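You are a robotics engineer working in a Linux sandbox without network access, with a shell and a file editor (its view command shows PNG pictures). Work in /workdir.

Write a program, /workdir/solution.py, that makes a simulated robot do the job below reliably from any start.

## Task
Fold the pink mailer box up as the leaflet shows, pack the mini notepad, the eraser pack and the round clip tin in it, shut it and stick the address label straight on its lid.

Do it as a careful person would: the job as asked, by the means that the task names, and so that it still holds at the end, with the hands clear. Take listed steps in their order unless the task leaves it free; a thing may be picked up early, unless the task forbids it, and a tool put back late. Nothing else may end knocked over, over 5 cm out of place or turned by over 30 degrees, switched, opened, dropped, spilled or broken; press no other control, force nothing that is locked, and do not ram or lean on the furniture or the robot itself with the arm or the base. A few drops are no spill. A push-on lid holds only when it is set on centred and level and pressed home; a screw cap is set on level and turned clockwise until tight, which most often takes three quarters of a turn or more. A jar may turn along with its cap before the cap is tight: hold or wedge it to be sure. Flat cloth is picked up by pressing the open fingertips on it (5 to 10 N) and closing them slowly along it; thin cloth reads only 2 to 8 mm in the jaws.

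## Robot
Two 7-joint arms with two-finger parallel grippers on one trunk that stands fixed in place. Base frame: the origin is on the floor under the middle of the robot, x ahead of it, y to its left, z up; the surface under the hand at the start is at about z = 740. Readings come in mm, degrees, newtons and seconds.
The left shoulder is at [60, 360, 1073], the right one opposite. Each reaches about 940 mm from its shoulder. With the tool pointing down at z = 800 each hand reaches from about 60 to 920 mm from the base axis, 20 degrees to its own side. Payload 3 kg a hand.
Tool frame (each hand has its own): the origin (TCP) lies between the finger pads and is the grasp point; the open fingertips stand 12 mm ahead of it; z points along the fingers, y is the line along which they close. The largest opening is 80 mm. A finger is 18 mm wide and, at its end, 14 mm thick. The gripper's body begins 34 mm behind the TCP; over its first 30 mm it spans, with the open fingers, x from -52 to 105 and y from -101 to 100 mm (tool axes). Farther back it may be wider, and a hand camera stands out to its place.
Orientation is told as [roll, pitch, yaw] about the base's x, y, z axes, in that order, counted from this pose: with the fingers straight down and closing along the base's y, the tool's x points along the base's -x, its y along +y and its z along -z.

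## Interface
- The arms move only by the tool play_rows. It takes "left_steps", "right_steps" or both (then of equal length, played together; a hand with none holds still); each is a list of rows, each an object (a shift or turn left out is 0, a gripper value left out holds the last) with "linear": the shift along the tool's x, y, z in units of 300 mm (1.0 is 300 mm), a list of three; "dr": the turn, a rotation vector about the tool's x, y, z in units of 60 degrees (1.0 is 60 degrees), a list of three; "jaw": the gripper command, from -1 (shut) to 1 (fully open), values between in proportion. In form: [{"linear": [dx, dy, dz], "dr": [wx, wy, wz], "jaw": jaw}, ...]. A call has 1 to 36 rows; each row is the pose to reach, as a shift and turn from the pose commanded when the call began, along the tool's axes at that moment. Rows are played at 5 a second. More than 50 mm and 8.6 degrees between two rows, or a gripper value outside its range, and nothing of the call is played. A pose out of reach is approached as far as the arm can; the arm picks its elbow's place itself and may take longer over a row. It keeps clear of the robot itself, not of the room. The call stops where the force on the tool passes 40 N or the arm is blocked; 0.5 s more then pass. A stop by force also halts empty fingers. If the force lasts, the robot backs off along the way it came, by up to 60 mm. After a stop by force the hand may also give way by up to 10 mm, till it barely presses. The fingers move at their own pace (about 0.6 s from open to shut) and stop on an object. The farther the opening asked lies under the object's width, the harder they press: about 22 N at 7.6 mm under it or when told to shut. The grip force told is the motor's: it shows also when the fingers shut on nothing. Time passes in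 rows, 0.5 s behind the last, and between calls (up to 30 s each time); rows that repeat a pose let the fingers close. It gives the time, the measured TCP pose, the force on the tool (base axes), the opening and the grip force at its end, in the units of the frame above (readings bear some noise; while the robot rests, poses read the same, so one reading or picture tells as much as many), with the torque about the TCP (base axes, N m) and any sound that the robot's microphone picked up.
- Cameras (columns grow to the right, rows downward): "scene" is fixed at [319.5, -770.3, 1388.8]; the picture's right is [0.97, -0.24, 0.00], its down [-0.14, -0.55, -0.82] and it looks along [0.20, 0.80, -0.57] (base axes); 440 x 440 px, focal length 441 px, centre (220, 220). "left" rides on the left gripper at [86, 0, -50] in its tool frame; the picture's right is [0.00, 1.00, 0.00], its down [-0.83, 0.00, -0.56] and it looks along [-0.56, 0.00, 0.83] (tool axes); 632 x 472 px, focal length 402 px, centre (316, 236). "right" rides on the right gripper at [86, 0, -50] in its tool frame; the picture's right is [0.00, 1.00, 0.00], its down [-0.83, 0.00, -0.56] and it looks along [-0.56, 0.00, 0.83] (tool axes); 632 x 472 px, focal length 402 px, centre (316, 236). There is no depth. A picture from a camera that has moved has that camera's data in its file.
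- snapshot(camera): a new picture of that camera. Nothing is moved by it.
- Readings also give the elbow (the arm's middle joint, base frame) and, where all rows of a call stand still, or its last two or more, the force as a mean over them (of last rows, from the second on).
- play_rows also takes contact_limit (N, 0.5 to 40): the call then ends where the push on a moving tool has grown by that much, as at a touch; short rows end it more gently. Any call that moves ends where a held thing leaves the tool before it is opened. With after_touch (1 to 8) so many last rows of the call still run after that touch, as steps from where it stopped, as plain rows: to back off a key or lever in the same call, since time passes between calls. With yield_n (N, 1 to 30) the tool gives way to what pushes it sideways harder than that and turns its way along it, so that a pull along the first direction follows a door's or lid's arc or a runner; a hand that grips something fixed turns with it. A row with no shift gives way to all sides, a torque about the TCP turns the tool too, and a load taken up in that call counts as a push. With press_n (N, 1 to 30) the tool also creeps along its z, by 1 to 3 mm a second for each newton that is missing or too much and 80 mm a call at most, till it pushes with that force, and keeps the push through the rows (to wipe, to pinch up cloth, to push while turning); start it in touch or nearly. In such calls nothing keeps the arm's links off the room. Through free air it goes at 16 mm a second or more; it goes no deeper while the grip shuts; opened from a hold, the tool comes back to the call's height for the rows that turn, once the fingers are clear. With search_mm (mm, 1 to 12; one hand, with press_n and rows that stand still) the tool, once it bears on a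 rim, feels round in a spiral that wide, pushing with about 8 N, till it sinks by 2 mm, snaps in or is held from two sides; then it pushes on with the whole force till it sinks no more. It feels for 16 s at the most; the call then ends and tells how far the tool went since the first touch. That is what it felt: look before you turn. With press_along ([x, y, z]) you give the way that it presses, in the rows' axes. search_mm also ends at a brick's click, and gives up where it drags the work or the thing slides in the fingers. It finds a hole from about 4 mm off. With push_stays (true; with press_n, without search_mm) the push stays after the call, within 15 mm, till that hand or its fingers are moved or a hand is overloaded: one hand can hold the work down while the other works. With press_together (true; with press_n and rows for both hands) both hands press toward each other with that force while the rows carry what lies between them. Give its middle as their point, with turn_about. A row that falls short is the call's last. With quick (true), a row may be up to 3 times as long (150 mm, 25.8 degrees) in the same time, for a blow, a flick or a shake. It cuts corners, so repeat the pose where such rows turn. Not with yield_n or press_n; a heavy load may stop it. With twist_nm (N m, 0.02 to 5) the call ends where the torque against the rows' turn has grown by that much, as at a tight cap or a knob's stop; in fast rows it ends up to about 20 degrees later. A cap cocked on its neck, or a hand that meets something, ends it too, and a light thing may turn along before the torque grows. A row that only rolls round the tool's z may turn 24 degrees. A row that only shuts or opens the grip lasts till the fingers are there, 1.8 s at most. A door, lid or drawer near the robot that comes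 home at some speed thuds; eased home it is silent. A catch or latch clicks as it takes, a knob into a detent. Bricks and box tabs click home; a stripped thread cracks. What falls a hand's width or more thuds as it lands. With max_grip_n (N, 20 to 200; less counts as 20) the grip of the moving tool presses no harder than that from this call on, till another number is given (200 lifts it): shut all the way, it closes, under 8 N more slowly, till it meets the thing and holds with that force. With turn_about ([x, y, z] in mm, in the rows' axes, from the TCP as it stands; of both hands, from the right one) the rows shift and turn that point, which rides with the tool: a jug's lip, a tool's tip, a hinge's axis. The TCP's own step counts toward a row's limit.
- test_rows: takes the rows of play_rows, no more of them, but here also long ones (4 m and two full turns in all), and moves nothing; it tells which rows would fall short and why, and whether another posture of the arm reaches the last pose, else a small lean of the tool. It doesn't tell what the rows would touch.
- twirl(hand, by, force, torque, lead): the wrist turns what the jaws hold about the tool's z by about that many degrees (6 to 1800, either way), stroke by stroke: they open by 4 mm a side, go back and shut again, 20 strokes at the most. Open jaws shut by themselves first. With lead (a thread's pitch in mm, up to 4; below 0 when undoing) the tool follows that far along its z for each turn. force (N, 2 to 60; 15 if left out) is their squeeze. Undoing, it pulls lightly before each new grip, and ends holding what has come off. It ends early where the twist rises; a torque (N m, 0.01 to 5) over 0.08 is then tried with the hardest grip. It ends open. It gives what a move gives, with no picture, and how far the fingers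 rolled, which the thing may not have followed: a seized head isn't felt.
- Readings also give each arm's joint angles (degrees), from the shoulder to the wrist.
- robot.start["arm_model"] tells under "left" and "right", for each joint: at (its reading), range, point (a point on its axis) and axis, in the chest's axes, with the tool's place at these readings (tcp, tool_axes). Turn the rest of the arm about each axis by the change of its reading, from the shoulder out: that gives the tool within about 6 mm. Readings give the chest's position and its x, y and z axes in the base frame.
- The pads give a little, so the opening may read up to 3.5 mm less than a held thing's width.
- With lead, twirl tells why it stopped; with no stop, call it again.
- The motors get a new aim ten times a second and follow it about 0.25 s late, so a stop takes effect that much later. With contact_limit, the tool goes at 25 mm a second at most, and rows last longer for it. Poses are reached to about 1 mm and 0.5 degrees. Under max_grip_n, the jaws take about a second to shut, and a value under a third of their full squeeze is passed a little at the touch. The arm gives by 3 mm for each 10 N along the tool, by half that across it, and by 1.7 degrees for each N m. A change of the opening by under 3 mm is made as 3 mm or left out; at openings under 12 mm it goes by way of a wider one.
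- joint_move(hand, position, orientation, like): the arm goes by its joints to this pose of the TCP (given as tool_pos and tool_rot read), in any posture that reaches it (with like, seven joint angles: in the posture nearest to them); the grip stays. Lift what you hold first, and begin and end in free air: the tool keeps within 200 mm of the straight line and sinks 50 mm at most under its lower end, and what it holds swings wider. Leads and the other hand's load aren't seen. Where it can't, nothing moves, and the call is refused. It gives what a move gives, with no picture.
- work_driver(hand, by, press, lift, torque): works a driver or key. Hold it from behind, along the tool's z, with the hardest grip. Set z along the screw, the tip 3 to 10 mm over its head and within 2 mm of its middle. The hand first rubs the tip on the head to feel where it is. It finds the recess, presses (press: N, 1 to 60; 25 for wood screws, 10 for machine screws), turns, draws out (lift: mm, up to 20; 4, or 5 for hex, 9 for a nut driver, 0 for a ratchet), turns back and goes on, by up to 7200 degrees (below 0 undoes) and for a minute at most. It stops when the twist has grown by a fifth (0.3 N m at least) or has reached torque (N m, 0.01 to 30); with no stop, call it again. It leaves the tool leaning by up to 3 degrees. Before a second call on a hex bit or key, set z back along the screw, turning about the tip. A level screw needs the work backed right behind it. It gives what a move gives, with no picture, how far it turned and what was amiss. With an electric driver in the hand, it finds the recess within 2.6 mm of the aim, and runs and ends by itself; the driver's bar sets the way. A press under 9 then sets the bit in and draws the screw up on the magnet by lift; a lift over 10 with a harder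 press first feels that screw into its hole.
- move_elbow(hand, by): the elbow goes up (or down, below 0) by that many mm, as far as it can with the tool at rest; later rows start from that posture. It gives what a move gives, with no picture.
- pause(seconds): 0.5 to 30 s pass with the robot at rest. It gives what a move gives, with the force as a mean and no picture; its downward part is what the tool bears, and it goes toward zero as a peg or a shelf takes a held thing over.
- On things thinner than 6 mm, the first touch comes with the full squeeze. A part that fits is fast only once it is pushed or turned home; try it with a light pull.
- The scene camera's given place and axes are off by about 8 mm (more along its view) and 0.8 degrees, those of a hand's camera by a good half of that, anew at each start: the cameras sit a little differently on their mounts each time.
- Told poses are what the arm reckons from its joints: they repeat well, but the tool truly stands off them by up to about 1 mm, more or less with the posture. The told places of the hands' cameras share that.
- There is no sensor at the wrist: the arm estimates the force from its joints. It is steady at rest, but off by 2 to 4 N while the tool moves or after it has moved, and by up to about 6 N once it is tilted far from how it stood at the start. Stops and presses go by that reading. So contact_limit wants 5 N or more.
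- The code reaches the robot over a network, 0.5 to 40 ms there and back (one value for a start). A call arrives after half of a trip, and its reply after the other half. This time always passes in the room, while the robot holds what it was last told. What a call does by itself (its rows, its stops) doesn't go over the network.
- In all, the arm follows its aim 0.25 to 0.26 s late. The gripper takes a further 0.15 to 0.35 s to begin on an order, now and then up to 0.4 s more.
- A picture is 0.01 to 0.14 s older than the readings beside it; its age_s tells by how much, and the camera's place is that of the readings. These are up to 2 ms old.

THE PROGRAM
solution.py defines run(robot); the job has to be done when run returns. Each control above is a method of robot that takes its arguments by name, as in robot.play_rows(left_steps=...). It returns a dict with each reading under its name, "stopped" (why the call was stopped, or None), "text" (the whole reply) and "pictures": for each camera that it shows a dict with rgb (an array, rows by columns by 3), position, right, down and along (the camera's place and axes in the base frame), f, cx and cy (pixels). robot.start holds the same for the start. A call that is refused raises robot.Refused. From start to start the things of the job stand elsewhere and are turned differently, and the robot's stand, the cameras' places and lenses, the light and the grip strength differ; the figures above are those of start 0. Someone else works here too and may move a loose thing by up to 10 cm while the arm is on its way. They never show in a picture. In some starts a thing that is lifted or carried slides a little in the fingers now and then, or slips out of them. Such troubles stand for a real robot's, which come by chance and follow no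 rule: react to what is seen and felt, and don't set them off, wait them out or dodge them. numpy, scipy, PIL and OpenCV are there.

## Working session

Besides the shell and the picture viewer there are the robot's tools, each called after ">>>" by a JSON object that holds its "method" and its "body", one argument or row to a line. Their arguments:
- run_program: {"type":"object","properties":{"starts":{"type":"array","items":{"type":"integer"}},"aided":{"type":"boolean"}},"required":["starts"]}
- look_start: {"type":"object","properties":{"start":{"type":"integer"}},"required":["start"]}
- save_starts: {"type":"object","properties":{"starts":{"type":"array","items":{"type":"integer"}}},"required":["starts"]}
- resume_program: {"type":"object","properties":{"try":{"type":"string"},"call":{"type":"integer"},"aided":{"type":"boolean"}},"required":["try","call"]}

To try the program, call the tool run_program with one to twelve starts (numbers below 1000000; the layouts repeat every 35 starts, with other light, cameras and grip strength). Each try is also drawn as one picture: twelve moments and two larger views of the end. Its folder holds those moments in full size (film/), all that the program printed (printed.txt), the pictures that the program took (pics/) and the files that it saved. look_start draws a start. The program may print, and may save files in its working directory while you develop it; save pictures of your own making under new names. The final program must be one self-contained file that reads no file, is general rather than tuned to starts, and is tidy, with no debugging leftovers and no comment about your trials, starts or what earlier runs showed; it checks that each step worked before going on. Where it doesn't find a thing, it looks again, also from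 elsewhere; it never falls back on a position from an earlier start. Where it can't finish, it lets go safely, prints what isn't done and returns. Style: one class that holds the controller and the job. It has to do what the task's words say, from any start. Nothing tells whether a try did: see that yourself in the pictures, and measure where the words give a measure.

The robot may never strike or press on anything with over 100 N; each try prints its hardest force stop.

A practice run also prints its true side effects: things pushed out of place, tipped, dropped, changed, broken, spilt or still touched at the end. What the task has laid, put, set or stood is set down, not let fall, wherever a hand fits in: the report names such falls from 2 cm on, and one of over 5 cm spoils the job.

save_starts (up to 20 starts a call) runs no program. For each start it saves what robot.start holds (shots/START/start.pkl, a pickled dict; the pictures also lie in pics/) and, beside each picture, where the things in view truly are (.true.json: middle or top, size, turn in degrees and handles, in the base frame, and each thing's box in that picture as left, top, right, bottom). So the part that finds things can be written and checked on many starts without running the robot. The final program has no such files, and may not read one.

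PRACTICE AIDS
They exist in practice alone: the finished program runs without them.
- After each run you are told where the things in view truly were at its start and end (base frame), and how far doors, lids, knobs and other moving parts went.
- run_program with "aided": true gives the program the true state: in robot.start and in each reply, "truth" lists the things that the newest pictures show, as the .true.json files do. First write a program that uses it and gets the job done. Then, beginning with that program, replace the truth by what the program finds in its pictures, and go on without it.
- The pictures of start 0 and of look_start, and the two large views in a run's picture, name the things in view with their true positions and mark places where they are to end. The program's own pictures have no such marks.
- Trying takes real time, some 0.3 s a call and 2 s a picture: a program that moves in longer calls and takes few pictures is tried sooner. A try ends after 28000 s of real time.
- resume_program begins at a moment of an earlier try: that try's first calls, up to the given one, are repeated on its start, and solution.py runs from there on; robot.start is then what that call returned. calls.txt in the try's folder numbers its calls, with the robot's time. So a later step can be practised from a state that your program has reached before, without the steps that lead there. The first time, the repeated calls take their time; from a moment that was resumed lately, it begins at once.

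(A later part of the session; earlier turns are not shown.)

```bash
cd /workdir; wc -l src/*.py dev/*.py; cat src/0head.py src/1motion.py
```

```text
   212 src/0head.py
   161 src/1motion.py
   256 src/2vision.py
   190 src/3plan.py
   420 src/4job.py
    92 src/5work.py
     4 src/9run.py
    42 dev/arm.py
    12 dev/build.py
     9 dev/chk2.py
    16 dev/chkear.py
    88 dev/cl.py
    26 dev/col.py
    82 dev/devjob.py
    56 dev/dry.py
    10 dev/dry2.py
    18 dev/geo.py
   317 dev/job1.py
    16 dev/lay.py
    33 dev/lib0.py
    98 dev/lib1.py
    23 dev/maps.py
    16 dev/mont.py
    35 dev/optear.py
    22 dev/optear2.py
    44 dev/optear3.py
    18 dev/ortho.py
    18 dev/ov.py
    21 dev/post.py
    17 dev/post2.py
    10 dev/sheet.py
    14 dev/t1.py
    18 dev/t2.py
    16 dev/t3.py
    17 dev/t4.py
    23 dev/t5.py
    18 dev/t6.py
    11 dev/tr.py
    23 dev/vis.py
  2522 total
"""Folds a mailer box from its flat blank, packs three things in it, shuts it and labels it.

Lengths are in mm, angles in degrees, forces in N.

Box frame: origin on the table under the middle of the box's floor, x towards the lid, y to the left.
Hand pose: (x, y, z, yaw, lean_x, lean_y, opening); x, y, z is the point between the fingertips, and the
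lean tells by how much and which way the wrist stands off the vertical above that point.
A side is +1 (left) or -1 (right). Hand poses are written for the left hand and mirrored for the right one.
"""
import re

import cv2
import numpy as np
from scipy import ndimage, sparse
from scipy.sparse.csgraph import dijkstra
from scipy.spatial.transform import Rotation

TABLE = 740.0
BASE = (0.0, 0.0, 0.0)
LEFT, RIGHT = 1, -1
HAND = {LEFT: "left", RIGHT: "right"}
FINGERS_DOWN = np.diag([-1.0, 1.0, -1.0])
ELBOW_OUT, ELBOW_IN = -40, 65
LOOK = (-25, 185, 275, -60, -5, 9, 80)
SURVEY = ((470, 250, 350, 0, 22, 0, 80), (600, 200, 260, -90), (600, 230, 270), (600, 180, 270, 90, 0, 25),
          (560, 200, 320, 0, 25))

# Colours as (log red/green, log blue/green), relative to the table's wood.
COLOURS = {"wood": (0.0, 0.0), "card": (0.13, 0.40), "grey": (-0.19, 0.35), "violet": (0.05, 0.85),
           "notepad": (0.0, -0.55), "eraser pack": (-0.62, 0.11), "tin": (-0.58, 0.60)}
THINGS = {"notepad": (72.0, 50.0), "eraser pack": (62.0, 42.0), "tin": (49.0, 49.0)}

# What each stage needs, as rectangles (x0, x1, y0, y1) and points of the box frame. card: where the box lies;
# fingers: where fingers come down to the table; hands: where the hands pass low; rests: what must lie on the table.
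FLAT = [(-126, 235, -143, 143), (-58, 58, -239, 239), (235, 298, -78, 78)]
STAGES = {
    "front wall": {"card": FLAT + [(-90, 90, -175, 175)], "fingers": [], "hands": [(-220, -60, -160, 10)],
                   "rests": [(-50, -30)]},
    "back wall": {"card": FLAT, "fingers": [(297, 335, -65, 45)], "hands": [(290, 365, -125, 105)],
                  "rests": [(-20, -15), (-40, 204)]},
    "right side": {"card": [(-80, 80, -143, 143), (-58, 58, -239, 239)], "fingers": [(-25, 5, -345, -236)],
                   "hands": [(-125, 50, -395, -140), (30, 200, -300, -140)], "rests": [(-20, -250), (-20, 150)]},
    "left side": {"card": [(-80, 80, -100, 143), (-58, 58, 0, 239)], "fingers": [(-25, 5, 236, 345)],
                  "hands": [(-125, 50, -220, 395), (30, 200, 140, 300)], "rests": [(-20, 255), (-25, -93)]},
    "closing": {"card": [(-60, 60, -95, 95)], "fingers": [(-140, 145, -180, 180), (-35, 145, -225, 225)],
                "hands": [(-110, 215, -230, 230)], "rests": [(-45, 93), (-45, -93)]}}

# How an ear is pushed round, by its angle: the hand's yaw and lean, the point pushed (up the wall, out along
# the ear) and the angle of the wall that carries the ear.
EAR_PATHS = {
    "front": np.array([(-40, 0, -18, 3, 30, 44, 90), (0, 0, -18, 3, 30, 44, 90), (25, 0, -18, 6, 30, 45, 90),
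                       (50, 0, -16, 10, 30, 45, 90), (75, 0, -10, 12, 30, 45, 90), (100, 0, -4, 12, 30, 44, 90),
                       (125, 0, 2, 12, 30, 42, 86), (160, 0, 12, 10, 30, 37, 78)]),
    "back": np.array([(-36, -127, 23, 29, 38, 42, 87), (-10, -111, 9, 35, 38, 42, 88), (10, -93, -2, 39, 38, 42, 90),
                      (30, -69, -12, 36, 37, 43, 90), (45, -47, -17, 34, 37, 43, 90), (60, -25, -23, 27, 37, 42, 90),
                      (75, -6, -24, 17, 39, 42, 90), (90, 10, -25, 13, 41, 42, 90), (110, 11, -18, 5, 44, 43, 87),
                      (130, 3, -21, 2, 42, 39, 82), (160, -8, -30, 2, 40, 38, 76)])}

# Where each thing goes in the box (x, y), and how it is held: turn against its long side, offset and lean of the hand.
PACKING = {"notepad": (0, 33, 0, 0, 0), "eraser pack": (26, -28, 90, 14, 8), "tin": (-22, -30, 0, 0, 0)}


class Stuck(Exception):
    """A move did not go as planned."""


class Unfinished(Exception):
    """A step of the job could not be done."""


def sin(angle):
    return np.sin(np.radians(angle))


def cos(angle):
    return np.cos(np.radians(angle))


def wrap(angle, period=360.0):
    return (angle + period / 2) % period - period / 2


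def unit(angle):
    return np.stack([cos(angle), sin(angle)], -1)


def turn(axis, angle):
    """Rotation matrix about a unit axis."""
    k = np.array([[0, -axis[2], axis[1]], [axis[2], 0, -axis[0]], [-axis[1], axis[0], 0]], float)
    return np.eye(3) + sin(angle) * k + (1 - cos(angle)) * k @ k


def rz(angle):
    return turn((0, 0, 1), angle)


def rotation(vector):
    angle = np.linalg.norm(vector)
    return turn(np.asarray(vector) / angle, angle) if angle > 1e-9 else np.eye(3)


def place(pose, points):
    """Points of a frame lying at (x, y, heading) on the table, in the base frame."""
    return np.asarray(points, float) @ rz(pose[2])[:2, :2].T + pose[:2]


def swept(poses, points):
    """As place, for an array of poses."""
    ahead = unit(poses[..., 2])
    frames = np.stack([ahead, ahead[..., ::-1] * (-1, 1), poses[..., :2]], -2)
    return np.insert(np.asarray(points, np.float32), 2, 1, 1) @ frames.astype(np.float32)


def within(poses, points):
    """Points of the base frame as seen from frames at these poses."""
    offset, ahead = points - poses[..., :2], unit(poses[..., 2])
    return np.stack([(offset * ahead).sum(-1), (offset * ahead[..., ::-1] * (-1, 1)).sum(-1)], -1)


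def distance_to(areas, points):
    """How far points lie from the nearest of some rectangles."""
    return np.min([np.linalg.norm(points - np.clip(points, (x0, y0), (x1, y1)), axis=-1)
                   for x0, x1, y0, y1 in areas], 0)


def lack(value, least):
    return np.maximum(least - value, 0)


def tool_axes(yaw, lean_x, lean_y):
    return rotation((-lean_y, lean_x, 0)) @ rz(yaw) @ FINGERS_DOWN


def attitude(axes, near):
    """Yaw (the one nearest to a given yaw) and lean of a tool with these axes."""
    lean = -axes[:2, 2] / max(np.linalg.norm(axes[:2, 2]), 1e-9) * np.degrees(np.arccos(np.clip(-axes[2, 2], -1, 1)))
    level = rotation((lean[1], -lean[0], 0)) @ axes @ FINGERS_DOWN
    return near + wrap(np.degrees(np.arctan2(level[1, 0], level[0, 0])) - near), *lean


def touching(point, corner, *hand):
    """The hand pose, with this yaw and lean, that puts a point of the fingertips (tool x, y) at a point."""
    return np.r_[point - tool_axes(*hand)[:, :2] @ corner, hand]


def rectangle(x0, x1, y0, y1):
    return [(x0, y0), (x1, y0), (x1, y1), (x0, y1)]


def mirrored(half):
    return half + [(x, -y) for x, y in half[::-1]]


def along_outline(corners, step):
    """Evenly spread points on a closed outline, and the direction of the outline at each."""
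    corners = np.asarray(corners, float)
    points, directions = [], []
    for a, b in zip(corners, np.roll(corners, -1, 0)):
        length = np.linalg.norm(b - a)
        count = max(int(round(length / step)), 1)
        points += [a + (b - a) * (k + 0.5) / count for k in range(count)]
        directions += [(b - a) / length] * count
    return np.array(points), np.array(directions)


def blank_panels():
    """name: (parent, point on the crease, direction away from the parent, outline in the flat blank)."""
    panels = {
        "floor": (None, None, None, rectangle(-56.4, 56.4, -93.2, 93.2)),
        "front": ("floor", (-56.5, 0), (-1, 0), mirrored([(-56.5, 90), (-125.7, 90), (-125.7, 11), (-119, 7.7),
                                                          (-115.4, 3)])),
        "back": ("floor", (56.4, 0), (1, 0), rectangle(56.4, 125.4, -90, 90)),
        "lid": ("back", (125.4, 0), (1, 0), rectangle(125.4, 234.9, -83, 83)),
        "tuck": ("lid", (234.9, 0), (1, 0), mirrored([(234.9, 78), (279, 78), (291, 72), (297.6, 59)]))}
    ear = np.array([(59.5, 90), (123.7, 90), (121.7, 118), (107.5, 142.7), (63, 142.7), (59.5, 139)])
    wing = [(127, 83), (228.5, 83), (207.5, 142.3), (174, 142.3), (158, 131), (144.7, 118.7), (135, 106), (129, 93)]
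    inner = [(-54, 169.1), (54, 169.1), (51, 236), (41, 236), (38.5, 239), (20.5, 239), (18, 236),
             (-18, 236), (-20.5, 239), (-38.5, 239), (-41, 236), (-51, 236)]
    for side, name in HAND.items():
        for part, parent, crease, outline in (
                ("back ear", "back", 90, ear), ("front ear", "front", 90, ear * (-1, 1)),
                ("wall", "floor", 93.2, rectangle(-58, 58, 93.2, 162.3)),
                ("ridge", name + " wall", 162.3, rectangle(-55, 55, 162.3, 169.1)),
                ("inner wall", name + " ridge", 169.1, inner),
                ("wing", "lid", 83, wing)):
            panels[f"{name} {part}"] = (parent, (0, side * crease), (0, side), np.array(outline) * (1, side))
    return {name: (*panel[:3], np.array(panel[3], float)) for name, panel in panels.items()}


PANELS = blank_panels()


class MailerJob:
    """The controller of both arms, what the cameras tell about the table, and the steps of the job."""

    def __init__(self, robot):
        self.robot = robot
        self.reading = robot.start
        self.arm_model = robot.start["arm_model"]
        self.aim = {}
        self.holder = None
        self.box = np.zeros(3)
        self.folds = dict.fromkeys(list(PANELS)[1:], 0.0)
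        self.camera_error = {name: np.zeros(6) for name in HAND.values()}
        self.wood = {}
        self.things = {}
        self.label = None
        self.edges = None
        self.clutter = None
        for side in HAND:
            self.aim[side] = self.measured(side, 0)


    # ------------------------------------------------------------------ moving the arms

    def sense(self, side, what):
        return np.array(self.reading[f"{HAND[side]}_{what}"], float)

    def measured(self, side, near):
        """The hand's pose in the base frame, as the arm reports it."""
        axes = Rotation.from_euler("xyz", self.sense(side, "tool_rot"), degrees=True).as_matrix() @ FINGERS_DOWN
        return np.r_[self.sense(side, "tool_pos") + 12 * axes[:, 2], attitude(axes, near)]

    def here(self, side, frame=None):
        """The hand's pose as hand poses are written, in the box frame unless another is given."""
        frame = self.box if frame is None else np.array(frame)
        pose = self.measured(side, self.aim[side][3])
        pose = np.r_[within(frame, pose[:2]), pose[2] - TABLE, pose[3] - frame[2], within(frame * (0, 0, 1), pose[4:])]
        return pose * (1, side, 1, side, 1, side)

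    @staticmethod
    def in_base(side, pose, frame):
        x, y, z, yaw, lean_x, lean_y, opening = np.r_[pose, (0, 0, 0, np.nan)[len(pose) - 3:]]
        return np.r_[place(frame, (x, side * y)), TABLE + z, frame[2] + side * yaw,
                     place((0, 0, frame[2]), (lean_x, side * lean_y)), opening]

    def go(self, side, *poses, **options):
        return self.move({side: poses}, **options)

    def move(self, paths, frame=None, jaw=None, push=None, **options):
        """Takes each hand through its poses. push: the way in which a call with press_n presses."""
        frame = self.box if frame is None else frame
        paths = {side: np.array([self.in_base(side, pose, frame) for pose in poses]) for side, poses in paths.items()}
        for side, path in paths.items():
            if jaw is not None:
                path[:, 6] = jaw
            if push is not None:
                direction = rz(frame[2]) @ np.multiply(push, (1, side, 1))
                options["press_along"] = (direction @ tool_axes(*self.aim[side][3:])).tolist()
        return self.follow(paths, **options)

    def follow(self, paths, step=40.0, swing=7.0, hold=0, carrying=False, **options):
        """Plays poses of the base frame as rows of at most step mm and swing degrees; returns what the robot told."""
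        if self.holder in paths:
            self.holder = None
        rows = {side: [] for side in paths}
        for side, path in paths.items():
            for start, end in zip([self.aim[side], *path], path):
                start = np.r_[start[:6], end[6]]
                angle = abs(end[3] - start[3]) + np.linalg.norm(end[4:6] - start[4:6])
                count = max((np.linalg.norm(end[:3] - start[:3]) + 0.21 * angle) / step, angle / swing, 1)
                rows[side] += list(np.linspace(start, end, int(np.ceil(count)) + 1)[1:])
        count = max(map(len, rows.values())) + hold
        rows = {side: part + part[-1:] * (count - len(part)) for side, part in rows.items()}
        told = ""
        for first in range(0, count, 36):
            last = min(first + 36, count) - 1
            self.reading = self.robot.play_rows(**options, **{
                HAND[side] + "_steps": [self.row(side, pose) for pose in rows[side][first:last + 1]] for side in rows})
            text, stopped = self.reading["text"], self.reading["stopped"] or ""
            told += text
            for side in rows:
                end = rows[side][last][:6]
                if stopped or "press_n" in options or "out of reach" in text or end[2] > TABLE + 135:
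                    end = self.measured(side, (self.aim[side][3] + end[3]) / 2)
                self.aim[side] = end
            if "as much as was asked" in stopped:
                break
            if "held thing left" in stopped and not carrying:
                row = min(first + int(re.search(r"row (\d+)", stopped).group(1)), count - 1)
                return told + self.follow({side: rows[side][row:] for side in rows}, step, swing, **options)
            short = [float(value) for values in re.findall(r"short by ([\d.]+) mm and ([\d.]+)", text) for value in values]
            if stopped or max(short, default=0) > 8:
                raise Stuck(stopped or "a pose is out of reach")
            if short and last + 1 < count:
                return told + self.follow({side: rows[side][last + 1:] for side in rows}, step, swing, **options)
        return told

    def row(self, side, pose):
        start, end = tool_axes(*self.aim[side][3:]), tool_axes(*pose[3:6])
        shift = pose[:3] - self.aim[side][:3] - 12 * (end - start)[:, 2]
        row = {"linear": (shift @ start / 300).tolist(),
               "dr": (Rotation.from_matrix(start.T @ end).as_rotvec(degrees=True) / 60).tolist()}
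        return row if np.isnan(pose[6]) else {**row, "jaw": float(np.clip(pose[6] / 40 - 1, -1, 1))}

    def rise(self, side, height):
        pose = self.here(side)
        if pose[2] < height - 5:
            self.go(side, (*pose[:2], height, *pose[3:]))

    def hold_down(self, side, pose, force=25):
        """Comes down on the box at a pose and leaves the hand pressing there."""
        self.go(side, (*pose[:2], pose[2] + 10, *pose[3:]), step=25)
        self.go(side, pose, step=5)
        self.go(side, pose, hold=6, press_n=force, push_stays=True, push=(0, 0, -1))
        self.holder = side

    def let_go(self, *shifts):
        """Lifts the holding hand off the box by these shifts, and then clear of it."""
        side, self.holder = self.holder, None
        if side:
            pose = self.here(side)
            self.go(side, *[pose + np.r_[shift, 0, 0, 0] for shift in shifts or [(-3, 0, 100)]])

    def arm_shape(self, side, joints):
        """TCP, tool axes and swivel (the elbow's angle inward from straight up) at these joint angles."""
        model = self.arm_model[HAND[side]]
        matrix, shift, points = np.eye(3), np.zeros(3), []
        for zero, point, axis, angle in zip(model["at"], np.array(model["point"]), np.array(model["axis"]), joints):
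            points.append(matrix @ point + shift)
            matrix = matrix @ rotation(axis * (angle - zero))
            shift = points[-1] - matrix @ point
        line, elbow = points[5] - points[1], points[3] - points[1]
        inward = np.cross(line, (0, 0, 1))
        up = np.cross(inward, line) / np.linalg.norm(line)
        swivel = np.degrees(np.arctan2(side * elbow @ inward, elbow @ up))
        return matrix @ model["tcp"] + shift, matrix @ np.array(model["tool_axes"]).T, swivel

    def swivel(self, side):
        return self.arm_shape(side, self.sense(side, "joint angles"))[2]

    def set_swivel(self, side, swivel=ELBOW_OUT):
        """Swings the elbow round to this angle. It is taken over the top only far out, where the joints allow that."""
        start = self.swivel(side)
        if abs(start - swivel) < 12:
            return
        if start * np.sign(swivel) < 20:
            self.go(side, (640, max(400, side * self.box[1] + 330), 230), frame=BASE, hold=1)
        else:
            self.go(side, LOOK, frame=self.outlook(), hold=1)
        joints = self.sense(side, "joint angles")
        tcp, axes, start = self.arm_shape(side, joints)
        pose = {"position": self.sense(side, "tool_pos").tolist(), "orientation": self.sense(side, "tool_rot").tolist()}

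        def misfit(joints, angle):
            now = self.arm_shape(side, joints)
            return np.r_[(now[0] - tcp) / 5, Rotation.from_matrix(now[1] @ axes.T).as_rotvec(degrees=True), now[2] - angle]

        for angle in np.linspace(start, swivel, int(abs(swivel - start) / 25) + 2)[1:]:
            for _ in range(10):
                error = misfit(joints, angle)
                slopes = np.array([misfit(joints + step, angle) - error for step in np.eye(7) * 0.01]).T * 100
                change = np.linalg.solve(slopes.T @ slopes + 1e-3 * np.eye(7), -slopes.T @ error)
                joints = joints + change * min(1, 20 / max(abs(change).max(), 1e-6))
            if joints[1] < 0 and abs(joints[0]) > 100:
                joints[:3] = wrap(joints[:3] * (1, -1, 1) + (180, 0, 180))
            try:
                self.reading = self.robot.joint_move(hand=HAND[side], like=joints.tolist(), **pose)
            except self.robot.Refused:
                break
        self.aim[side] = self.measured(side, 0)
        self.go(side, LOOK, frame=self.outlook())

    def elbows_out(self):
        for side in sorted(HAND, key=self.swivel, reverse=True):
            if side != self.holder:
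                self.set_swivel(side)

    def outlook(self):
        """The frame in which the hands take up their places for looking at the box."""
        x, y = self.box[:2] if abs(self.box[2]) < 35 else place(self.box, (60, 0))
        return max(x, 450), np.clip(y, -60, 60), np.clip(self.box[2], -15, 15) * (abs(self.box[2]) < 35)
```

```bash
cd /workdir; cat src/2vision.py
```

```text
    # ------------------------------------------------------------------ pictures

    def view(self, picture, name):
        """A picture with its pixels sorted by colour, and a map of how pink they are."""
        rgb = cv2.GaussianBlur(np.asarray(picture["rgb"], np.float32), (0, 0), 0.8) + 3
        chroma = cv2.blur(rgb, (3, 3))
        chroma = np.log(chroma[..., ::2] / chroma[..., 1:2])
        if name not in self.wood:
            wood = np.array([0.2, -0.4])
            for radius in (0.2, 0.12, 0.08):
                wood = np.median(chroma[np.linalg.norm(chroma - wood, axis=2) < radius], 0)
            self.wood[name] = wood
        chroma -= self.wood[name]
        distance = np.stack([np.linalg.norm(chroma - colour, axis=2) for colour in COLOURS.values()])
        red, blue = np.exp(-self.wood[name] - COLOURS["grey"])
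        pink = (rgb[..., 0] * red + 0.55 * rgb[..., 2] * blue - 1.55 * rgb[..., 1]) / 0.37
        return {"name": name, "position": np.array(picture["position"], float), "f": picture["f"],
                "axes": np.array([picture[axis] for axis in ("right", "down", "along")], float),
                "centre": np.array([picture["cx"], picture["cy"]]) - 0.5, "light": rgb[..., 1],
                "colour": distance.argmin(0), "pink": pink}

    def snap(self, side):
        name = HAND[side]
        return self.view(self.robot.snapshot(camera=name)["pictures"][name], name)

    @staticmethod
    def pixels_of(view, colour):
        return view["colour"] == list(COLOURS).index(colour)

    def camera(self, view):
        error = self.camera_error[view["name"]]
        return view["position"] + error[:3] @ view["axes"], rotation(error[3:]) @ view["axes"]

    def project(self, view, points):
        position, axes = self.camera(view)
        local = (points - position) @ axes.T
        return view["centre"] + view["f"] * local[..., :2] / np.maximum(local[..., 2:], 1.0)

    def on_plane(self, view, pixels, height):
        """Where the rays through these pixels meet the level plane at a height over the table."""
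        position, axes = self.camera(view)
        rays = np.c_[(pixels - view["centre"]) / view["f"], np.ones(len(pixels))] @ axes
        return (position + rays * (TABLE + height - position[2]) / np.minimum(rays[:, 2:], -0.05))[:, :2]

    @staticmethod
    def sample(image, pixels, outside=0.0):
        at = np.clip(pixels, -9, 9999).astype(np.float32).reshape(-1, pixels.shape[-2], 2)
        values = cv2.remap(image.astype(np.float32), at, None, cv2.INTER_LINEAR, borderValue=outside)
        return values.reshape(pixels.shape[:-1])

    def votes(self, views, colours, points):
        """For each point, in how many views it shows one of the colours."""
        return sum(self.sample(sum(self.pixels_of(view, colour) for colour in colours),
                               self.project(view, points)) for view in views)

    # ------------------------------------------------------------------ measuring the box

    def panel_frames(self):
        """For each panel the turn and shift that take its points from the flat blank to the base frame."""
        frames = {"floor": (rz(self.box[2]), np.r_[self.box[:2], TABLE])}
        for name, (parent, point, out, _) in list(PANELS.items())[1:]:
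            fold, crease = turn((out[1], -out[0], 0), self.folds[name]), np.r_[point, 1.5]
            matrix, shift = frames[parent]
            frames[name] = matrix @ fold, matrix @ (crease - fold @ crease) + shift
        return [np.array(part) for part in zip(*frames.values())]

    def match_outline(self, view, reach):
        """Pairs points of the box's expected outline with the pink edge found within reach (pixels) of them.

        Returns panel numbers, points in the blank, outward normals and found pixels, and the number of
        outline points that lie in the picture."""
        position = self.camera(view)[0]
        covered = np.zeros(view["pink"].shape, np.uint8)
        parts = []
        for number, (matrix, shift, panel) in enumerate(zip(*self.panel_frames(), PANELS.values())):
            face = 3.0 * (matrix[:, 2] @ (position - shift) > 1.5)
            corners = np.c_[panel[3], np.full(len(panel[3]), face)] @ matrix.T + shift
            if ((corners - position) @ view["axes"][2]).min() < 15:
                continue
            cv2.fillPoly(covered, [np.round(self.project(view, corners) * 8).astype(np.int32)], 1, shift=3)
            points, directions = along_outline(panel[3], 6.0)
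            points = np.c_[points, np.full(len(points), face)]
            pixels = self.project(view, points @ matrix.T + shift)
            ahead = self.project(view, points @ matrix.T + shift + directions @ matrix.T[:2]) - pixels
            normals = ahead[:, ::-1] * (1, -1) / np.maximum(np.linalg.norm(ahead, axis=1, keepdims=True), 1e-6)
            parts.append((np.full(len(points), number), points, normals, pixels))
        numbers, points, normals, pixels = (np.concatenate(part) for part in zip(*parts))
        near = self.sample(covered, pixels[:, None] + np.array([-5, -2.5, 2.5, 5])[:, None] * normals[:, None], 0.5)
        normals *= np.sign(near[:, :2].sum(1) - near[:, 2:].sum(1))[:, None]
        keep = abs(near[:, :2].sum(1) - near[:, 2:].sum(1)) > 1.9
        numbers, points, normals, pixels = numbers[keep], points[keep], normals[keep], pixels[keep]
        if not keep.any():
            return numbers, points, normals, pixels, 0

        steps = np.arange(-reach - 4, reach + 4.1, 0.5)
        line = pixels[:, None] + steps[:, None] * normals[:, None]
        pink, light = self.sample(view["pink"], line, np.nan), self.sample(view["light"], line, 1.0)
        inner, outer = pink[:, :-16] + pink[:, 3:-13], pink[:, 16:] + pink[:, 13:-3]
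        scale = light[:, :-16] + light[:, 3:-13]
        drop = (pink[:, 6:-10] - pink[:, 10:-6]) / scale * (1 - 0.5 * (steps[8:-8] / reach) ** 2)
        drop = np.where((inner > 0.55 * scale) & (outer < 0.4 * inner), drop, -1.0)
        best, rows = drop.argmax(1), np.arange(len(drop))
        found = drop[rows, best] > 0
        window = best[:, None] + np.arange(2, 15)
        level = (2 * pink[rows[:, None], window] - outer[rows, best, None]) \
            / np.maximum(inner - outer, 1e-3)[rows, best, None]
        offset = steps[best + 2] - 0.25 + 0.5 * np.clip(level, 0, 1).sum(1)
        found &= np.isfinite(offset)
        target = pixels + offset[:, None] * normals
        return numbers[found], points[found], normals[found], target[found], len(found)

    def fit_box(self, views, loose, reaches=(20, 10, 5, 3), calibrate=False):
        """Moves the box's model onto the views. loose: how unsure each crease's angle is beforehand.

        Returns the share of the outline that was found where the model has it, and how unsure the
        place and each loose crease remain."""
        names = list(loose)
        cameras = list(self.camera_error) if calibrate else []
        spread = np.r_[40, 40, 15, [loose[name] for name in names], [4, 4, 9, 0.5, 0.5, 0.5] * len(cameras)]
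        prior = np.r_[self.box, [self.folds[name] for name in names], np.zeros(6 * len(cameras))]
        values = prior.copy()

        def misfit(values):
            self.box = values[:3].copy()
            self.folds.update(zip(names, values[3:]))
            self.camera_error.update(zip(cameras, values[3 + len(names):].reshape(-1, 6).copy()))
            matrices, shifts = self.panel_frames()
            return np.concatenate([
                ((self.project(view, np.einsum("nij,nj->ni", matrices[numbers], points) + shifts[numbers])
                  - target) * normals).sum(1) for view, (numbers, points, normals, target, _) in zip(views, matches)])

        for reach in reaches:
            matches = [self.match_outline(view, reach) for view in views]
            for _ in range(3):
                error = misfit(values)
                slopes = np.array([misfit(values + step) - error for step in np.eye(len(values)) * 0.01]).T * 100
                weight = 1 / (1 + (error / (0.3 * reach)) ** 2) ** 2 / 9
                normal = slopes.T @ (slopes * weight[:, None]) + np.diag(spread ** -2.0)
                values = values - np.linalg.solve(normal, slopes.T @ (weight * error) + (values - prior) / spread ** 2)
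            error = misfit(values)
        unsure = np.sqrt(np.diag(np.linalg.inv(normal)))
        share = (abs(error) < 2.5).sum() / max(sum(match[4] for match in matches), 1)
        return share, {"place": np.linalg.norm(unsure[:3] * (1, 1, 2)), **dict(zip(names, unsure[3:]))}

    def search_box(self, views, shifts, turns):
        """Puts the box's model where, of these shifts and turns, it best covers what is pink."""
        inside = []
        for matrix, shift, panel in zip(*self.panel_frames(), PANELS.values()):
            middle = panel[3].mean(0)
            points = middle + 0.8 * (along_outline(panel[3], 45.0)[0].reshape(-1, 2) - middle)
            inside += list(np.c_[points, np.full(len(points), 1.5)] @ matrix.T + shift)
        inside = np.array(inside) - np.r_[self.box[:2], 0]
        moves = np.array([(self.box[0] + x, self.box[1] + y, 0) for x in shifts for y in shifts])
        marks = [self.pixels_of(view, "card") - 1.0 * self.pixels_of(view, "wood") for view in views]
        scores = np.array([sum(self.sample(mark, self.project(view, inside @ rz(angle).T + moves[:, None])).sum(1)
                               for view, mark in zip(views, marks)) for angle in turns])
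        angle, move = np.unravel_index(scores.argmax(), scores.shape)
        self.box = np.r_[moves[move, :2], wrap(self.box[2] + turns[angle])]

    # ------------------------------------------------------------------ measuring the rest of the table

    def patches(self, view, mask, height, area):
        """Outlines, on a level plane, of the whole patches of a mask that have about this area."""
        mask = cv2.medianBlur(mask.astype(np.uint8), 3)
        mask = ndimage.binary_fill_holes(cv2.morphologyEx(mask, cv2.MORPH_CLOSE, np.ones((5, 5), np.uint8)))
        size = 1 + 2 * min(int(6 * view["f"] / (view["position"][2] - TABLE - height)), 15)
        disc = cv2.getStructuringElement(cv2.MORPH_ELLIPSE, (size, size))
        mask = cv2.morphologyEx(mask.astype(np.uint8), cv2.MORPH_OPEN, disc)
        for contour in cv2.findContours(mask, cv2.RETR_EXTERNAL, cv2.CHAIN_APPROX_SIMPLE)[0]:
            pixels = cv2.convexHull(contour)[:, 0]
            if len(pixels) > 3 and pixels.min() > 0 and (pixels.max(0) < np.array(mask.shape[::-1]) - 1).all():
                outline = self.on_plane(view, pixels, height).astype(np.float32)
                if 0.75 < cv2.contourArea(outline) / area < 1.7:
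                    yield outline

    def find_thing(self, name, views):
        """The pose (x, y, direction of the long side) of a thing that lies flat, or None."""
        size = np.array(THINGS[name])
        found = []
        for view in views:
            position = self.camera(view)[0]
            area = size.prod() * (np.pi / 4 if name == "tin" else 1)
            for outline in self.patches(view, self.pixels_of(view, name), 16, area):
                middle, sides, angle = cv2.minAreaRect(outline)
                near_side = (position[:2] - middle) * 16 / (position[2] - TABLE)
                if name == "tin":
                    angles = [np.degrees(np.arctan2(near_side[1], near_side[0]))]
                else:
                    angles = [angle, angle + 90]
                for angle in angles:
                    axes = unit(np.array([angle, angle + 90]))
                    low, high, seen = (outline @ axes.T).min(0), (outline @ axes.T).max(0), axes @ near_side
                    excess = high - low - size
                    misfit = abs(excess - np.clip(excess, 0, abs(seen))).max()
                    if misfit < 6:
                        middle = ((low + high) / 2 - np.clip(seen / 3, -1, 1) * excess / 2) @ axes
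                        found.append((misfit + np.linalg.norm(position - [*middle, TABLE]) / 100, *middle, angle))
        return np.array(min(found)[1:]) if found else None

    def find_label(self, views, height=75.0):
        """The pose of the label; on the feeder its heading points from the free end into the feeder."""
        found = []
        for view in views:
            bright = np.percentile(view["light"][self.pixels_of(view, "wood") | self.pixels_of(view, "card")], 60)
            paper = ~self.pixels_of(view, "wood") & (abs(view["pink"]) < 0.3 * view["light"])
            for gain in (1.1, 1.35):
                for outline in self.patches(view, paper & (view["light"] > gain * bright), height, 64 * 80):
                    middle, sides, angle = cv2.minAreaRect(outline)
                    angle += 90 * (sides[1] > sides[0])
                    misfit = abs(np.sort(sides) - (64, 80)).max()
                    ends = np.array([place(np.r_[middle, angle + flip], rectangle(55, 85, -35, 35)) for flip in (0, 180)])
                    light = self.sample(view["light"], self.project(view, np.insert(ends, 2, TABLE + height, 2)), 255)
                    if misfit < 7:
                        distance = np.linalg.norm(self.camera(view)[0] - [*middle, TABLE + height])
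                        found.append((misfit + distance / 100, *middle, wrap(angle + 180 * light.mean(1).argmin())))
        return np.array(min(found)[1:]) if found else None

    def map_table(self, views):
        """Finds the table's front and left edges, and how far each place is from anything tall."""
        cells = np.insert(np.moveaxis(np.mgrid[0:1200:5, -800:800:5], 0, -1).astype(float), 2, TABLE, 2)
        wood = self.votes(views, ["wood"], cells)
        bare = ndimage.binary_opening(wood > 0.6, iterations=2)
        taken = np.zeros(bare.shape, np.uint8)
        outlines = [place(self.box, panel[3]) for panel in PANELS.values()]
        outlines += [place(pose, rectangle(-45, 45, -35, 35)) for pose in self.things.values()]
        for outline in outlines:
            cv2.fillPoly(taken, [np.round((outline[:, ::-1] + (800, 0)) / 5).astype(np.int32)], 1)
        taken = ndimage.binary_dilation(taken, iterations=3)
        parts = ndimage.label(bare | taken)[0]
        top = parts == parts[int(self.box[0] / 5), int(self.box[1] / 5 + 160)]

        table = top & ~taken & (wood > 0.5 * self.votes(views, ["wood", "grey"], cells))
        floor = ~top & (self.votes(views, ["grey"], cells) > 0.6)
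        rim = cells[table & ndimage.binary_dilation(floor, iterations=2)][:, :2]

        def edge(angle):
            depths = rim @ unit(angle)
            counts = np.histogram(depths, np.arange(-1000, 1000, 3))[0]
            counts = np.convolve(counts, np.ones(3), "same")
            counts[np.arange(-1000, 997, 3) > np.percentile(cells[table][:, :2] @ unit(angle), 5)] = 0
            return counts.max(), -1003 + 3 * counts.argmax()

        angle = max(np.arange(-60, 60.1, 0.5), key=lambda angle: edge(angle)[0] + edge(angle - 90)[0])
        self.edges = [(angle - flip, edge(angle - flip)[1]) for flip in (0, 90)]
        free = ndimage.binary_closing(top | (self.inland(cells[..., :2]) < 12), iterations=2, border_value=1)
        self.clutter = 5 * ndimage.distance_transform_edt(free) - 15 * ndimage.distance_transform_edt(~free)

    def inland(self, points):
        """How far points lie inside the table's front and left edges."""
        return np.minimum(*[points @ unit(angle) - depth for angle, depth in self.edges])

    def room(self, points):
        """How far points are from the tall things on the table."""
        rows, columns = (points[..., 0] / 5 + 0.5).astype(np.int16), (points[..., 1] / 5 + 160.5).astype(np.int16)
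        return self.clutter[rows.clip(0, 239), columns.clip(0, 319)]
```

```bash
cd /workdir; cat src/3plan.py src/5work.py src/9run.py
```

```text
    # ------------------------------------------------------------------ finding room on the table

    def crowding(self, poses, areas, gap):
        """By how much the tall things on the table come nearer than gap to areas of the box frame."""
        points = np.concatenate([along_outline(rectangle(*area), 40.0)[0] for area in areas]
                                + [rectangle(*area) for area in areas])
        return lack(self.room(swept(poses, points)).min(-1), gap)

    @staticmethod
    def reach(side, points):
        return np.linalg.norm(points - (60, 360 * side), axis=-1)

    def in_the_way(self, poses, areas):
        return sum(distance_to(areas, within(poses, thing[:2])) < 50 for thing in self.things.values())

    def stage_cost(self, stage, poses):
        """How badly each of these poses of the box suits a stage of the work."""
        needs = STAGES[stage]
        heading = wrap(poses[..., 2])
        cost = 0.15 * np.linalg.norm(poses[..., :2] - (460, 0), axis=-1) + abs(heading)
        cost += 30 * self.crowding(poses, needs["card"] + needs["hands"], 12) + 2 * lack(570, poses[..., 0])
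        cost += 10 * lack(self.inland(swept(poses, needs["rests"])).min(-1), 15)
        cost += 60 * self.in_the_way(poses, needs["card"] + needs["fingers"])
        if stage == "front wall":
            overhang = -self.inland(swept(poses, [(-125.7, -30)]))[..., 0]
            return cost + 20 * lack(6, abs(overhang - 38)) + 20 * lack(15, abs(wrap(heading - self.edges[0][0]))) \
                + 3 * lack(poses[..., 0], 390)
        if stage == "back wall":
            cost += 10 * lack(795, self.reach(RIGHT, swept(poses, [(324, -10)]))[..., 0])
        if stage == "closing":
            cost += 10 * lack(distance_to(needs["card"], within(poses, place(self.label, (-125, 0)))), 130)
        for side in HAND:
            cost += 3 * lack(self.reach(side, swept(poses, [(-100, 130 * side)]))[..., 0], 345)
        return cost + 10 * lack(15, abs(heading))

    def corner_cost(self, poses, corner):
        """How awkward it is to have the left hand in this corner of the blank and the right one opposite."""
        left, right = np.moveaxis(swept(poses, [corner, np.negative(corner)]), -2, 0)
        cost = lack((left - right)[..., 1], 105)
        for side, point in ((LEFT, left), (RIGHT, right)):
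            cost += lack(815, self.reach(side, point)) + lack(self.reach(side, point), 250) + lack(self.room(point), 55)
        return cost

    def travel_cost(self, stage, poses):
        """What a millimetre of the way to a stage costs at each of these poses."""
        card = STAGES[stage]["card"]
        cost = self.crowding(poses, card, 15) + 2 * self.in_the_way(poses, card)
        cost += lack(self.inland(swept(poses, [(40, 0)]))[..., 0], 50)
        if stage == "front wall":
            cost += np.min([self.corner_cost(poses, (x, y)) for x in (-70, 70) for y in (-155, 155)], 0)
        return 0.15 * (1 + cost)

    def plan_route(self, stages):
        """For each of these stages the poses along which the box is slid to its place for that stage."""
        axes = [value + step * np.arange(min((low - value) // step, 0), max((high - value) // step, 0) + 1)
                for value, low, high, step in ((self.box[0], 370, 720, 10), (self.box[1], -220, 200, 12))]
        axes.append(self.box[2] + (np.arange(0, 360, 5) if abs(self.box[2]) > 50 else np.arange(-50, 51, 5)))
        poses = np.stack(np.meshgrid(*axes, indexing="ij"), -1)
        numbers = np.arange(poses[..., 0].size).reshape(poses.shape[:3])
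        poses = poses.reshape(-1, 3)
        starts = np.tile(numbers.ravel(), 13)
        ends = np.concatenate([np.roll(numbers, np.subtract(shift, 1), (0, 1, 2)).ravel()
                               for shift in list(np.ndindex(3, 3, 3))[:13]])
        gaps = poses[ends] - poses[starts]
        lengths = np.linalg.norm(np.c_[gaps[:, :2], 3 * wrap(gaps[:, 2])], axis=1)
        starts, ends, lengths = starts[lengths < 25], ends[lengths < 25], lengths[lengths < 25]

        source = len(poses)
        total = np.where(np.linalg.norm(poses - self.box, axis=1) < 1e-6, 1.0, 1e9)
        trace = []
        for stage in stages:
            travel = self.travel_cost(stage, poses)
            graph = sparse.csr_matrix((np.r_[lengths * (travel[starts] + travel[ends]) / 2, total],
                                       (np.r_[starts, np.full(source, source)], np.r_[ends, np.arange(source)])),
                                      shape=(source + 1, source + 1))
            moved, before = dijkstra(graph, directed=False, indices=source, return_predecessors=True)
            trace.append((before, moved[:-1] + 70 < total))
            total = np.minimum(total, moved[:-1] + 70) + self.stage_cost(stage, poses)
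        route, way = {}, [total.argmin()]
        for stage, (before, moves) in zip(stages[::-1], trace[::-1]):
            way = way[:1]
            while moves[way[-1]] and before[way[0]] != source:
                way.insert(0, before[way[0]])
            route[stage] = poses[way]
            route[stage][:, 2] = np.unwrap(wrap(poses[way, 2]), period=360)
        return route

    def blocks(self, route, points):
        """Whether things at these points would be in the way on a route."""
        return np.any([(distance_to(STAGES[stage]["card"], within(way, points[..., None, :])).min(-1) < 50)
                       | (distance_to(STAGES[stage]["fingers"] or FLAT, within(way[-1], points)) < 50)
                       for stage, way in route.items()], 0)

    def free_spot(self, name, route):
        """A place near a thing where it is out of the way and can be picked up again."""
        spots = np.mgrid[300:860:10, -100:500:10].reshape(2, -1).T.astype(float)
        cost = 0.1 * np.linalg.norm(spots - self.things[name][:2], axis=1) + lack(spots[:, 1], 200)
        cost += 10 * (lack(self.inland(spots), 50) + lack(self.room(spots), 120) + lack(790, self.reach(LEFT, spots)))
        for other, thing in self.things.items():
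            cost += 10 * lack(np.linalg.norm(spots - thing[:2], axis=1), 110) * (other != name)
        for shift in rectangle(-12, 12, -12, 12):
            cost += sum(100.0 * self.blocks({stage: way}, spots + shift) for stage, way in route.items())
        return spots[cost.argmin()]

    def go_to_stage(self, stage):
        """Sets aside what is in the way and slides the box to where this stage can be done."""
        for _ in range(8):
            route = self.plan_route(list(STAGES)[list(STAGES).index(stage):])
            way = route[stage]
            for name in [name for name, thing in self.things.items() if self.blocks({stage: way}, thing[:2])]:
                self.set_aside(name, self.free_spot(name, route))
            if len(way) == 1:
                return
            self.let_go()
            self.elbows_out()
            if self.folds["front"] < 45:
                self.slide_blank(way)
            else:
                self.slide_box(way)
            self.measure()
            if np.linalg.norm(wrap(self.box - way[-1]) * (1, 0.5, 1.5)) < 7:
                return
        raise Stuck("the box does not come to its place")

    def slide(self, holds, way):
        """Moves the hands, which keep their poses in the box frame, so that the box follows a way."""
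        way = np.linspace(way[:-1], way[1:], 2, endpoint=False, axis=1).reshape(-1, 3).tolist() + [way[-1]]
        way = ndimage.uniform_filter1d(np.pad(way, ((2, 2), (0, 0)), "edge"), 5, axis=0)
        self.follow({side: [self.in_base(side, pose, frame) for frame in way] for side, pose in holds.items()}, hold=1)
        self.box = np.r_[way[-1, :2], wrap(way[-1, 2])]

    def slide_blank(self, way):
        """Cages the flat blank with the shut fingers in two opposite corners, and slides it as far as they can."""
        def merit(cost):
            count = max(np.argmax(np.r_[cost, np.inf] > 10), 2)
            return cost[:count].max() - 3 * count, count

        choices = []
        for x, y in rectangle(-1, 1, -1, 1):
            cost, yaws = self.corner_cost(way, (70 * x, 155 * y)), {}
            for side in HAND:
                options = []
                for yaw in range(-360, 361, 90):
                    hands = np.c_[swept(way, [(70 * x * side, 155 * y * side)])[:, 0], way[:, 2] + side * yaw]
                    own = side * hands[:, 2]
                    extra = self.crowding(hands, [(-31, 31, -102, 102), (-110, 54, -25, 25)], 5) \
                        + lack(own, -160) + lack(80, own) + 0.01 * abs(own + 30)
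                    options.append((merit(extra), yaw, extra))
                _, yaws[side], extra = min(options, key=lambda option: option[0])
                cost = cost + extra
            choices.append((merit(cost), x, y, yaws))
        (_, count), x, y, yaws = min(choices, key=lambda choice: choice[0])

        def corners(gap, height):
            sizes = {side: (14, 9) if yaws[side] % 180 else (9, 14) for side in HAND}
            return {side: (x * side * (58 + size[0] + gap), y * (142.7 + size[1] + gap), height, yaws[side], 0, 0, 0)
                    for side, size in sizes.items()}

        def visit(*stops, **options):
            self.move({side: [corners(*stop)[side] for stop in stops] for side in HAND}, **options)

        self.box = way[0]
        visit((5, 140), hold=1)
        self.fit([self.snap(side) for side in HAND])
        if np.linalg.norm((self.box - way[0]) * (1, 1, 3)) < 12:
            visit((5, 12), step=30)
            visit((5, 1.6), (0.5, 1.6), step=4)
            self.slide(corners(0.5, 1.6), np.r_[[self.box], way[1:count]])
            self.box[2] = way[count - 1, 2]
            visit((4, 1.6), (4, 12), step=6)
            visit((4, 140))
        self.box[2] = wrap(self.box[2])

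    def slide_box(self, way):
        """Takes the box by its upright front wall and slides it."""
        side = LEFT if way[:, 1].mean() < 0 else RIGHT
        angle = self.folds["front"] + 2

        def wall(height, opening):
            x, z = (-56.5, 1.5) + height * unit(180 - angle)
            return x, 35, z, -90, angle - 90, 0, opening

        self.go(side, (-110, 130, 190, -90, angle - 90, 0, 44), wall(110, 44))
        self.go(side, wall(46, 44), step=20)
        self.go(side, wall(46, 0), hold=5)
        if self.sense(side, "width") > 0.8:
            self.slide({side: wall(46, 0)}, way)
        self.go(side, wall(46, 44), hold=4)
        self.go(side, wall(110, 44), (-110, 130, 190, -90, angle - 90, 0, 44))

    # ------------------------------------------------------------------ looking and checking

    def survey(self):
        """Finds the blank, the three things, the label and the free part of the table."""
        views = []
        for shift in (0, -90, 90):
            for pose in SURVEY:
                self.move({side: [np.add(pose, np.eye(len(pose))[1] * shift * side)] for side in HAND},
                          frame=BASE, step=45, swing=8, hold=1)
                views += [self.snap(side) for side in HAND]
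            self.box = np.array([560.0, -30.0, 0.0])
            self.search_box(views, np.arange(-260, 261, 20), np.arange(0, 360, 10))
            self.search_box(views, np.arange(-18, 19, 6), np.arange(-9, 10, 3))
            found = self.fit_box(views, {}, calibrate=True)[0] > 0.7
            self.things = {name: self.find_thing(name, views) for name in THINGS}
            self.label = self.find_label(views)
            if found and all(pose is not None for pose in [self.label, *self.things.values()]):
                self.map_table(views)
                return
        raise Unfinished("not everything for the job is to be seen")

    def fit(self, views, loose=None):
        self.fit_box(views, loose or {})

    def measure(self, expected=None):
        """Looks at the box with the free hands. expected: for creases that have moved, (angle, how unsure)."""
        expected = expected or {}
        self.folds.update({name: float(angle) for name, (angle, _) in expected.items()})
        sides = [side for side in HAND if side != self.holder]
        self.move({side: [LOOK] for side in sides}, frame=self.outlook(), hold=1)
        self.fit([self.snap(side) for side in sides], {name: unsure for name, (_, unsure) in expected.items()})

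    def is_packed(self, name):
        return distance_to([(-45, 45, -75, 75)], within(self.box, self.things[name][:2])) == 0

    def back_off(self):
        """Opens the fingers where they are and takes both hands up and away."""
        self.holder = None
        for side in HAND:
            try:
                self.aim[side] = self.measured(side, self.aim[side][3])
                self.go(side, self.here(side), jaw=min(self.sense(side, "width") + 20, 80), hold=3)
                self.rise(side, 275)
            except Stuck:
                pass

    def achieve(self, what, action, done, stage=None, tries=3):
        """Does a step, and does it again while it has not worked."""
        for _ in range(tries):
            try:
                if stage:
                    self.go_to_stage(stage)
                action()
            except Stuck as trouble:
                print(f"{what}: {trouble}")
                self.back_off()
                self.measure()
            if done():
                return
        raise Unfinished(what)

    def steps(self):
        """The job's steps in their order: what, how, the check, and the stage whose place the box must be at."""
        folds = self.folds
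        yield "raise the front wall", self.fold_front_wall, lambda: folds["front"] > 12, "front wall"
        yield "fold the front wall", self.fold_front_wall, lambda: folds["front"] > 50, None
        yield "raise the lid", self.raise_lid, lambda: folds["back"] > 8, "back wall"
        yield "fold the back wall", self.fold_back_wall, lambda: folds["back"] > 78, None
        yield "crease the front wall", self.crease_front_wall, lambda: folds["front"] > 78, None
        for side in (RIGHT, LEFT):
            name = HAND[side]
            for end in EAR_PATHS:
                yield (f"fold the {name} {end} ear", lambda: self.fold_ear(side, end),
                       lambda: folds[f"{name} {end} ear"] > 60, f"{name} side" if end == "front" else None)
            yield f"fold the {name} wall", lambda: self.fold_side_wall(side), \
                lambda: folds[name + " ridge"] + folds[name + " inner wall"] > 170, None
        yield "make room for packing", self.elbows_out, lambda: True, "closing"
        for name in PACKING:
            yield f"pack the {name}", lambda: self.pack(name), lambda: self.is_packed(name), None
        yield "fold the lid's flaps", self.fold_lid_flaps, lambda: min(folds["left wing"], folds["right wing"], folds["tuck"]) > 55, None
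        yield "shut the lid", self.shut_lid, lambda: folds["lid"] > 80, None
        yield "stick the label on", self.stick_label, lambda: True, None

    def work(self):
        try:
            self.survey()
            for step in self.steps():
                self.achieve(*step)
        except (Unfinished, Stuck, self.robot.Refused) as trouble:
            self.back_off()
            print(f"Not done: {trouble}")


def run(robot):
    MailerJob(robot).work()
```

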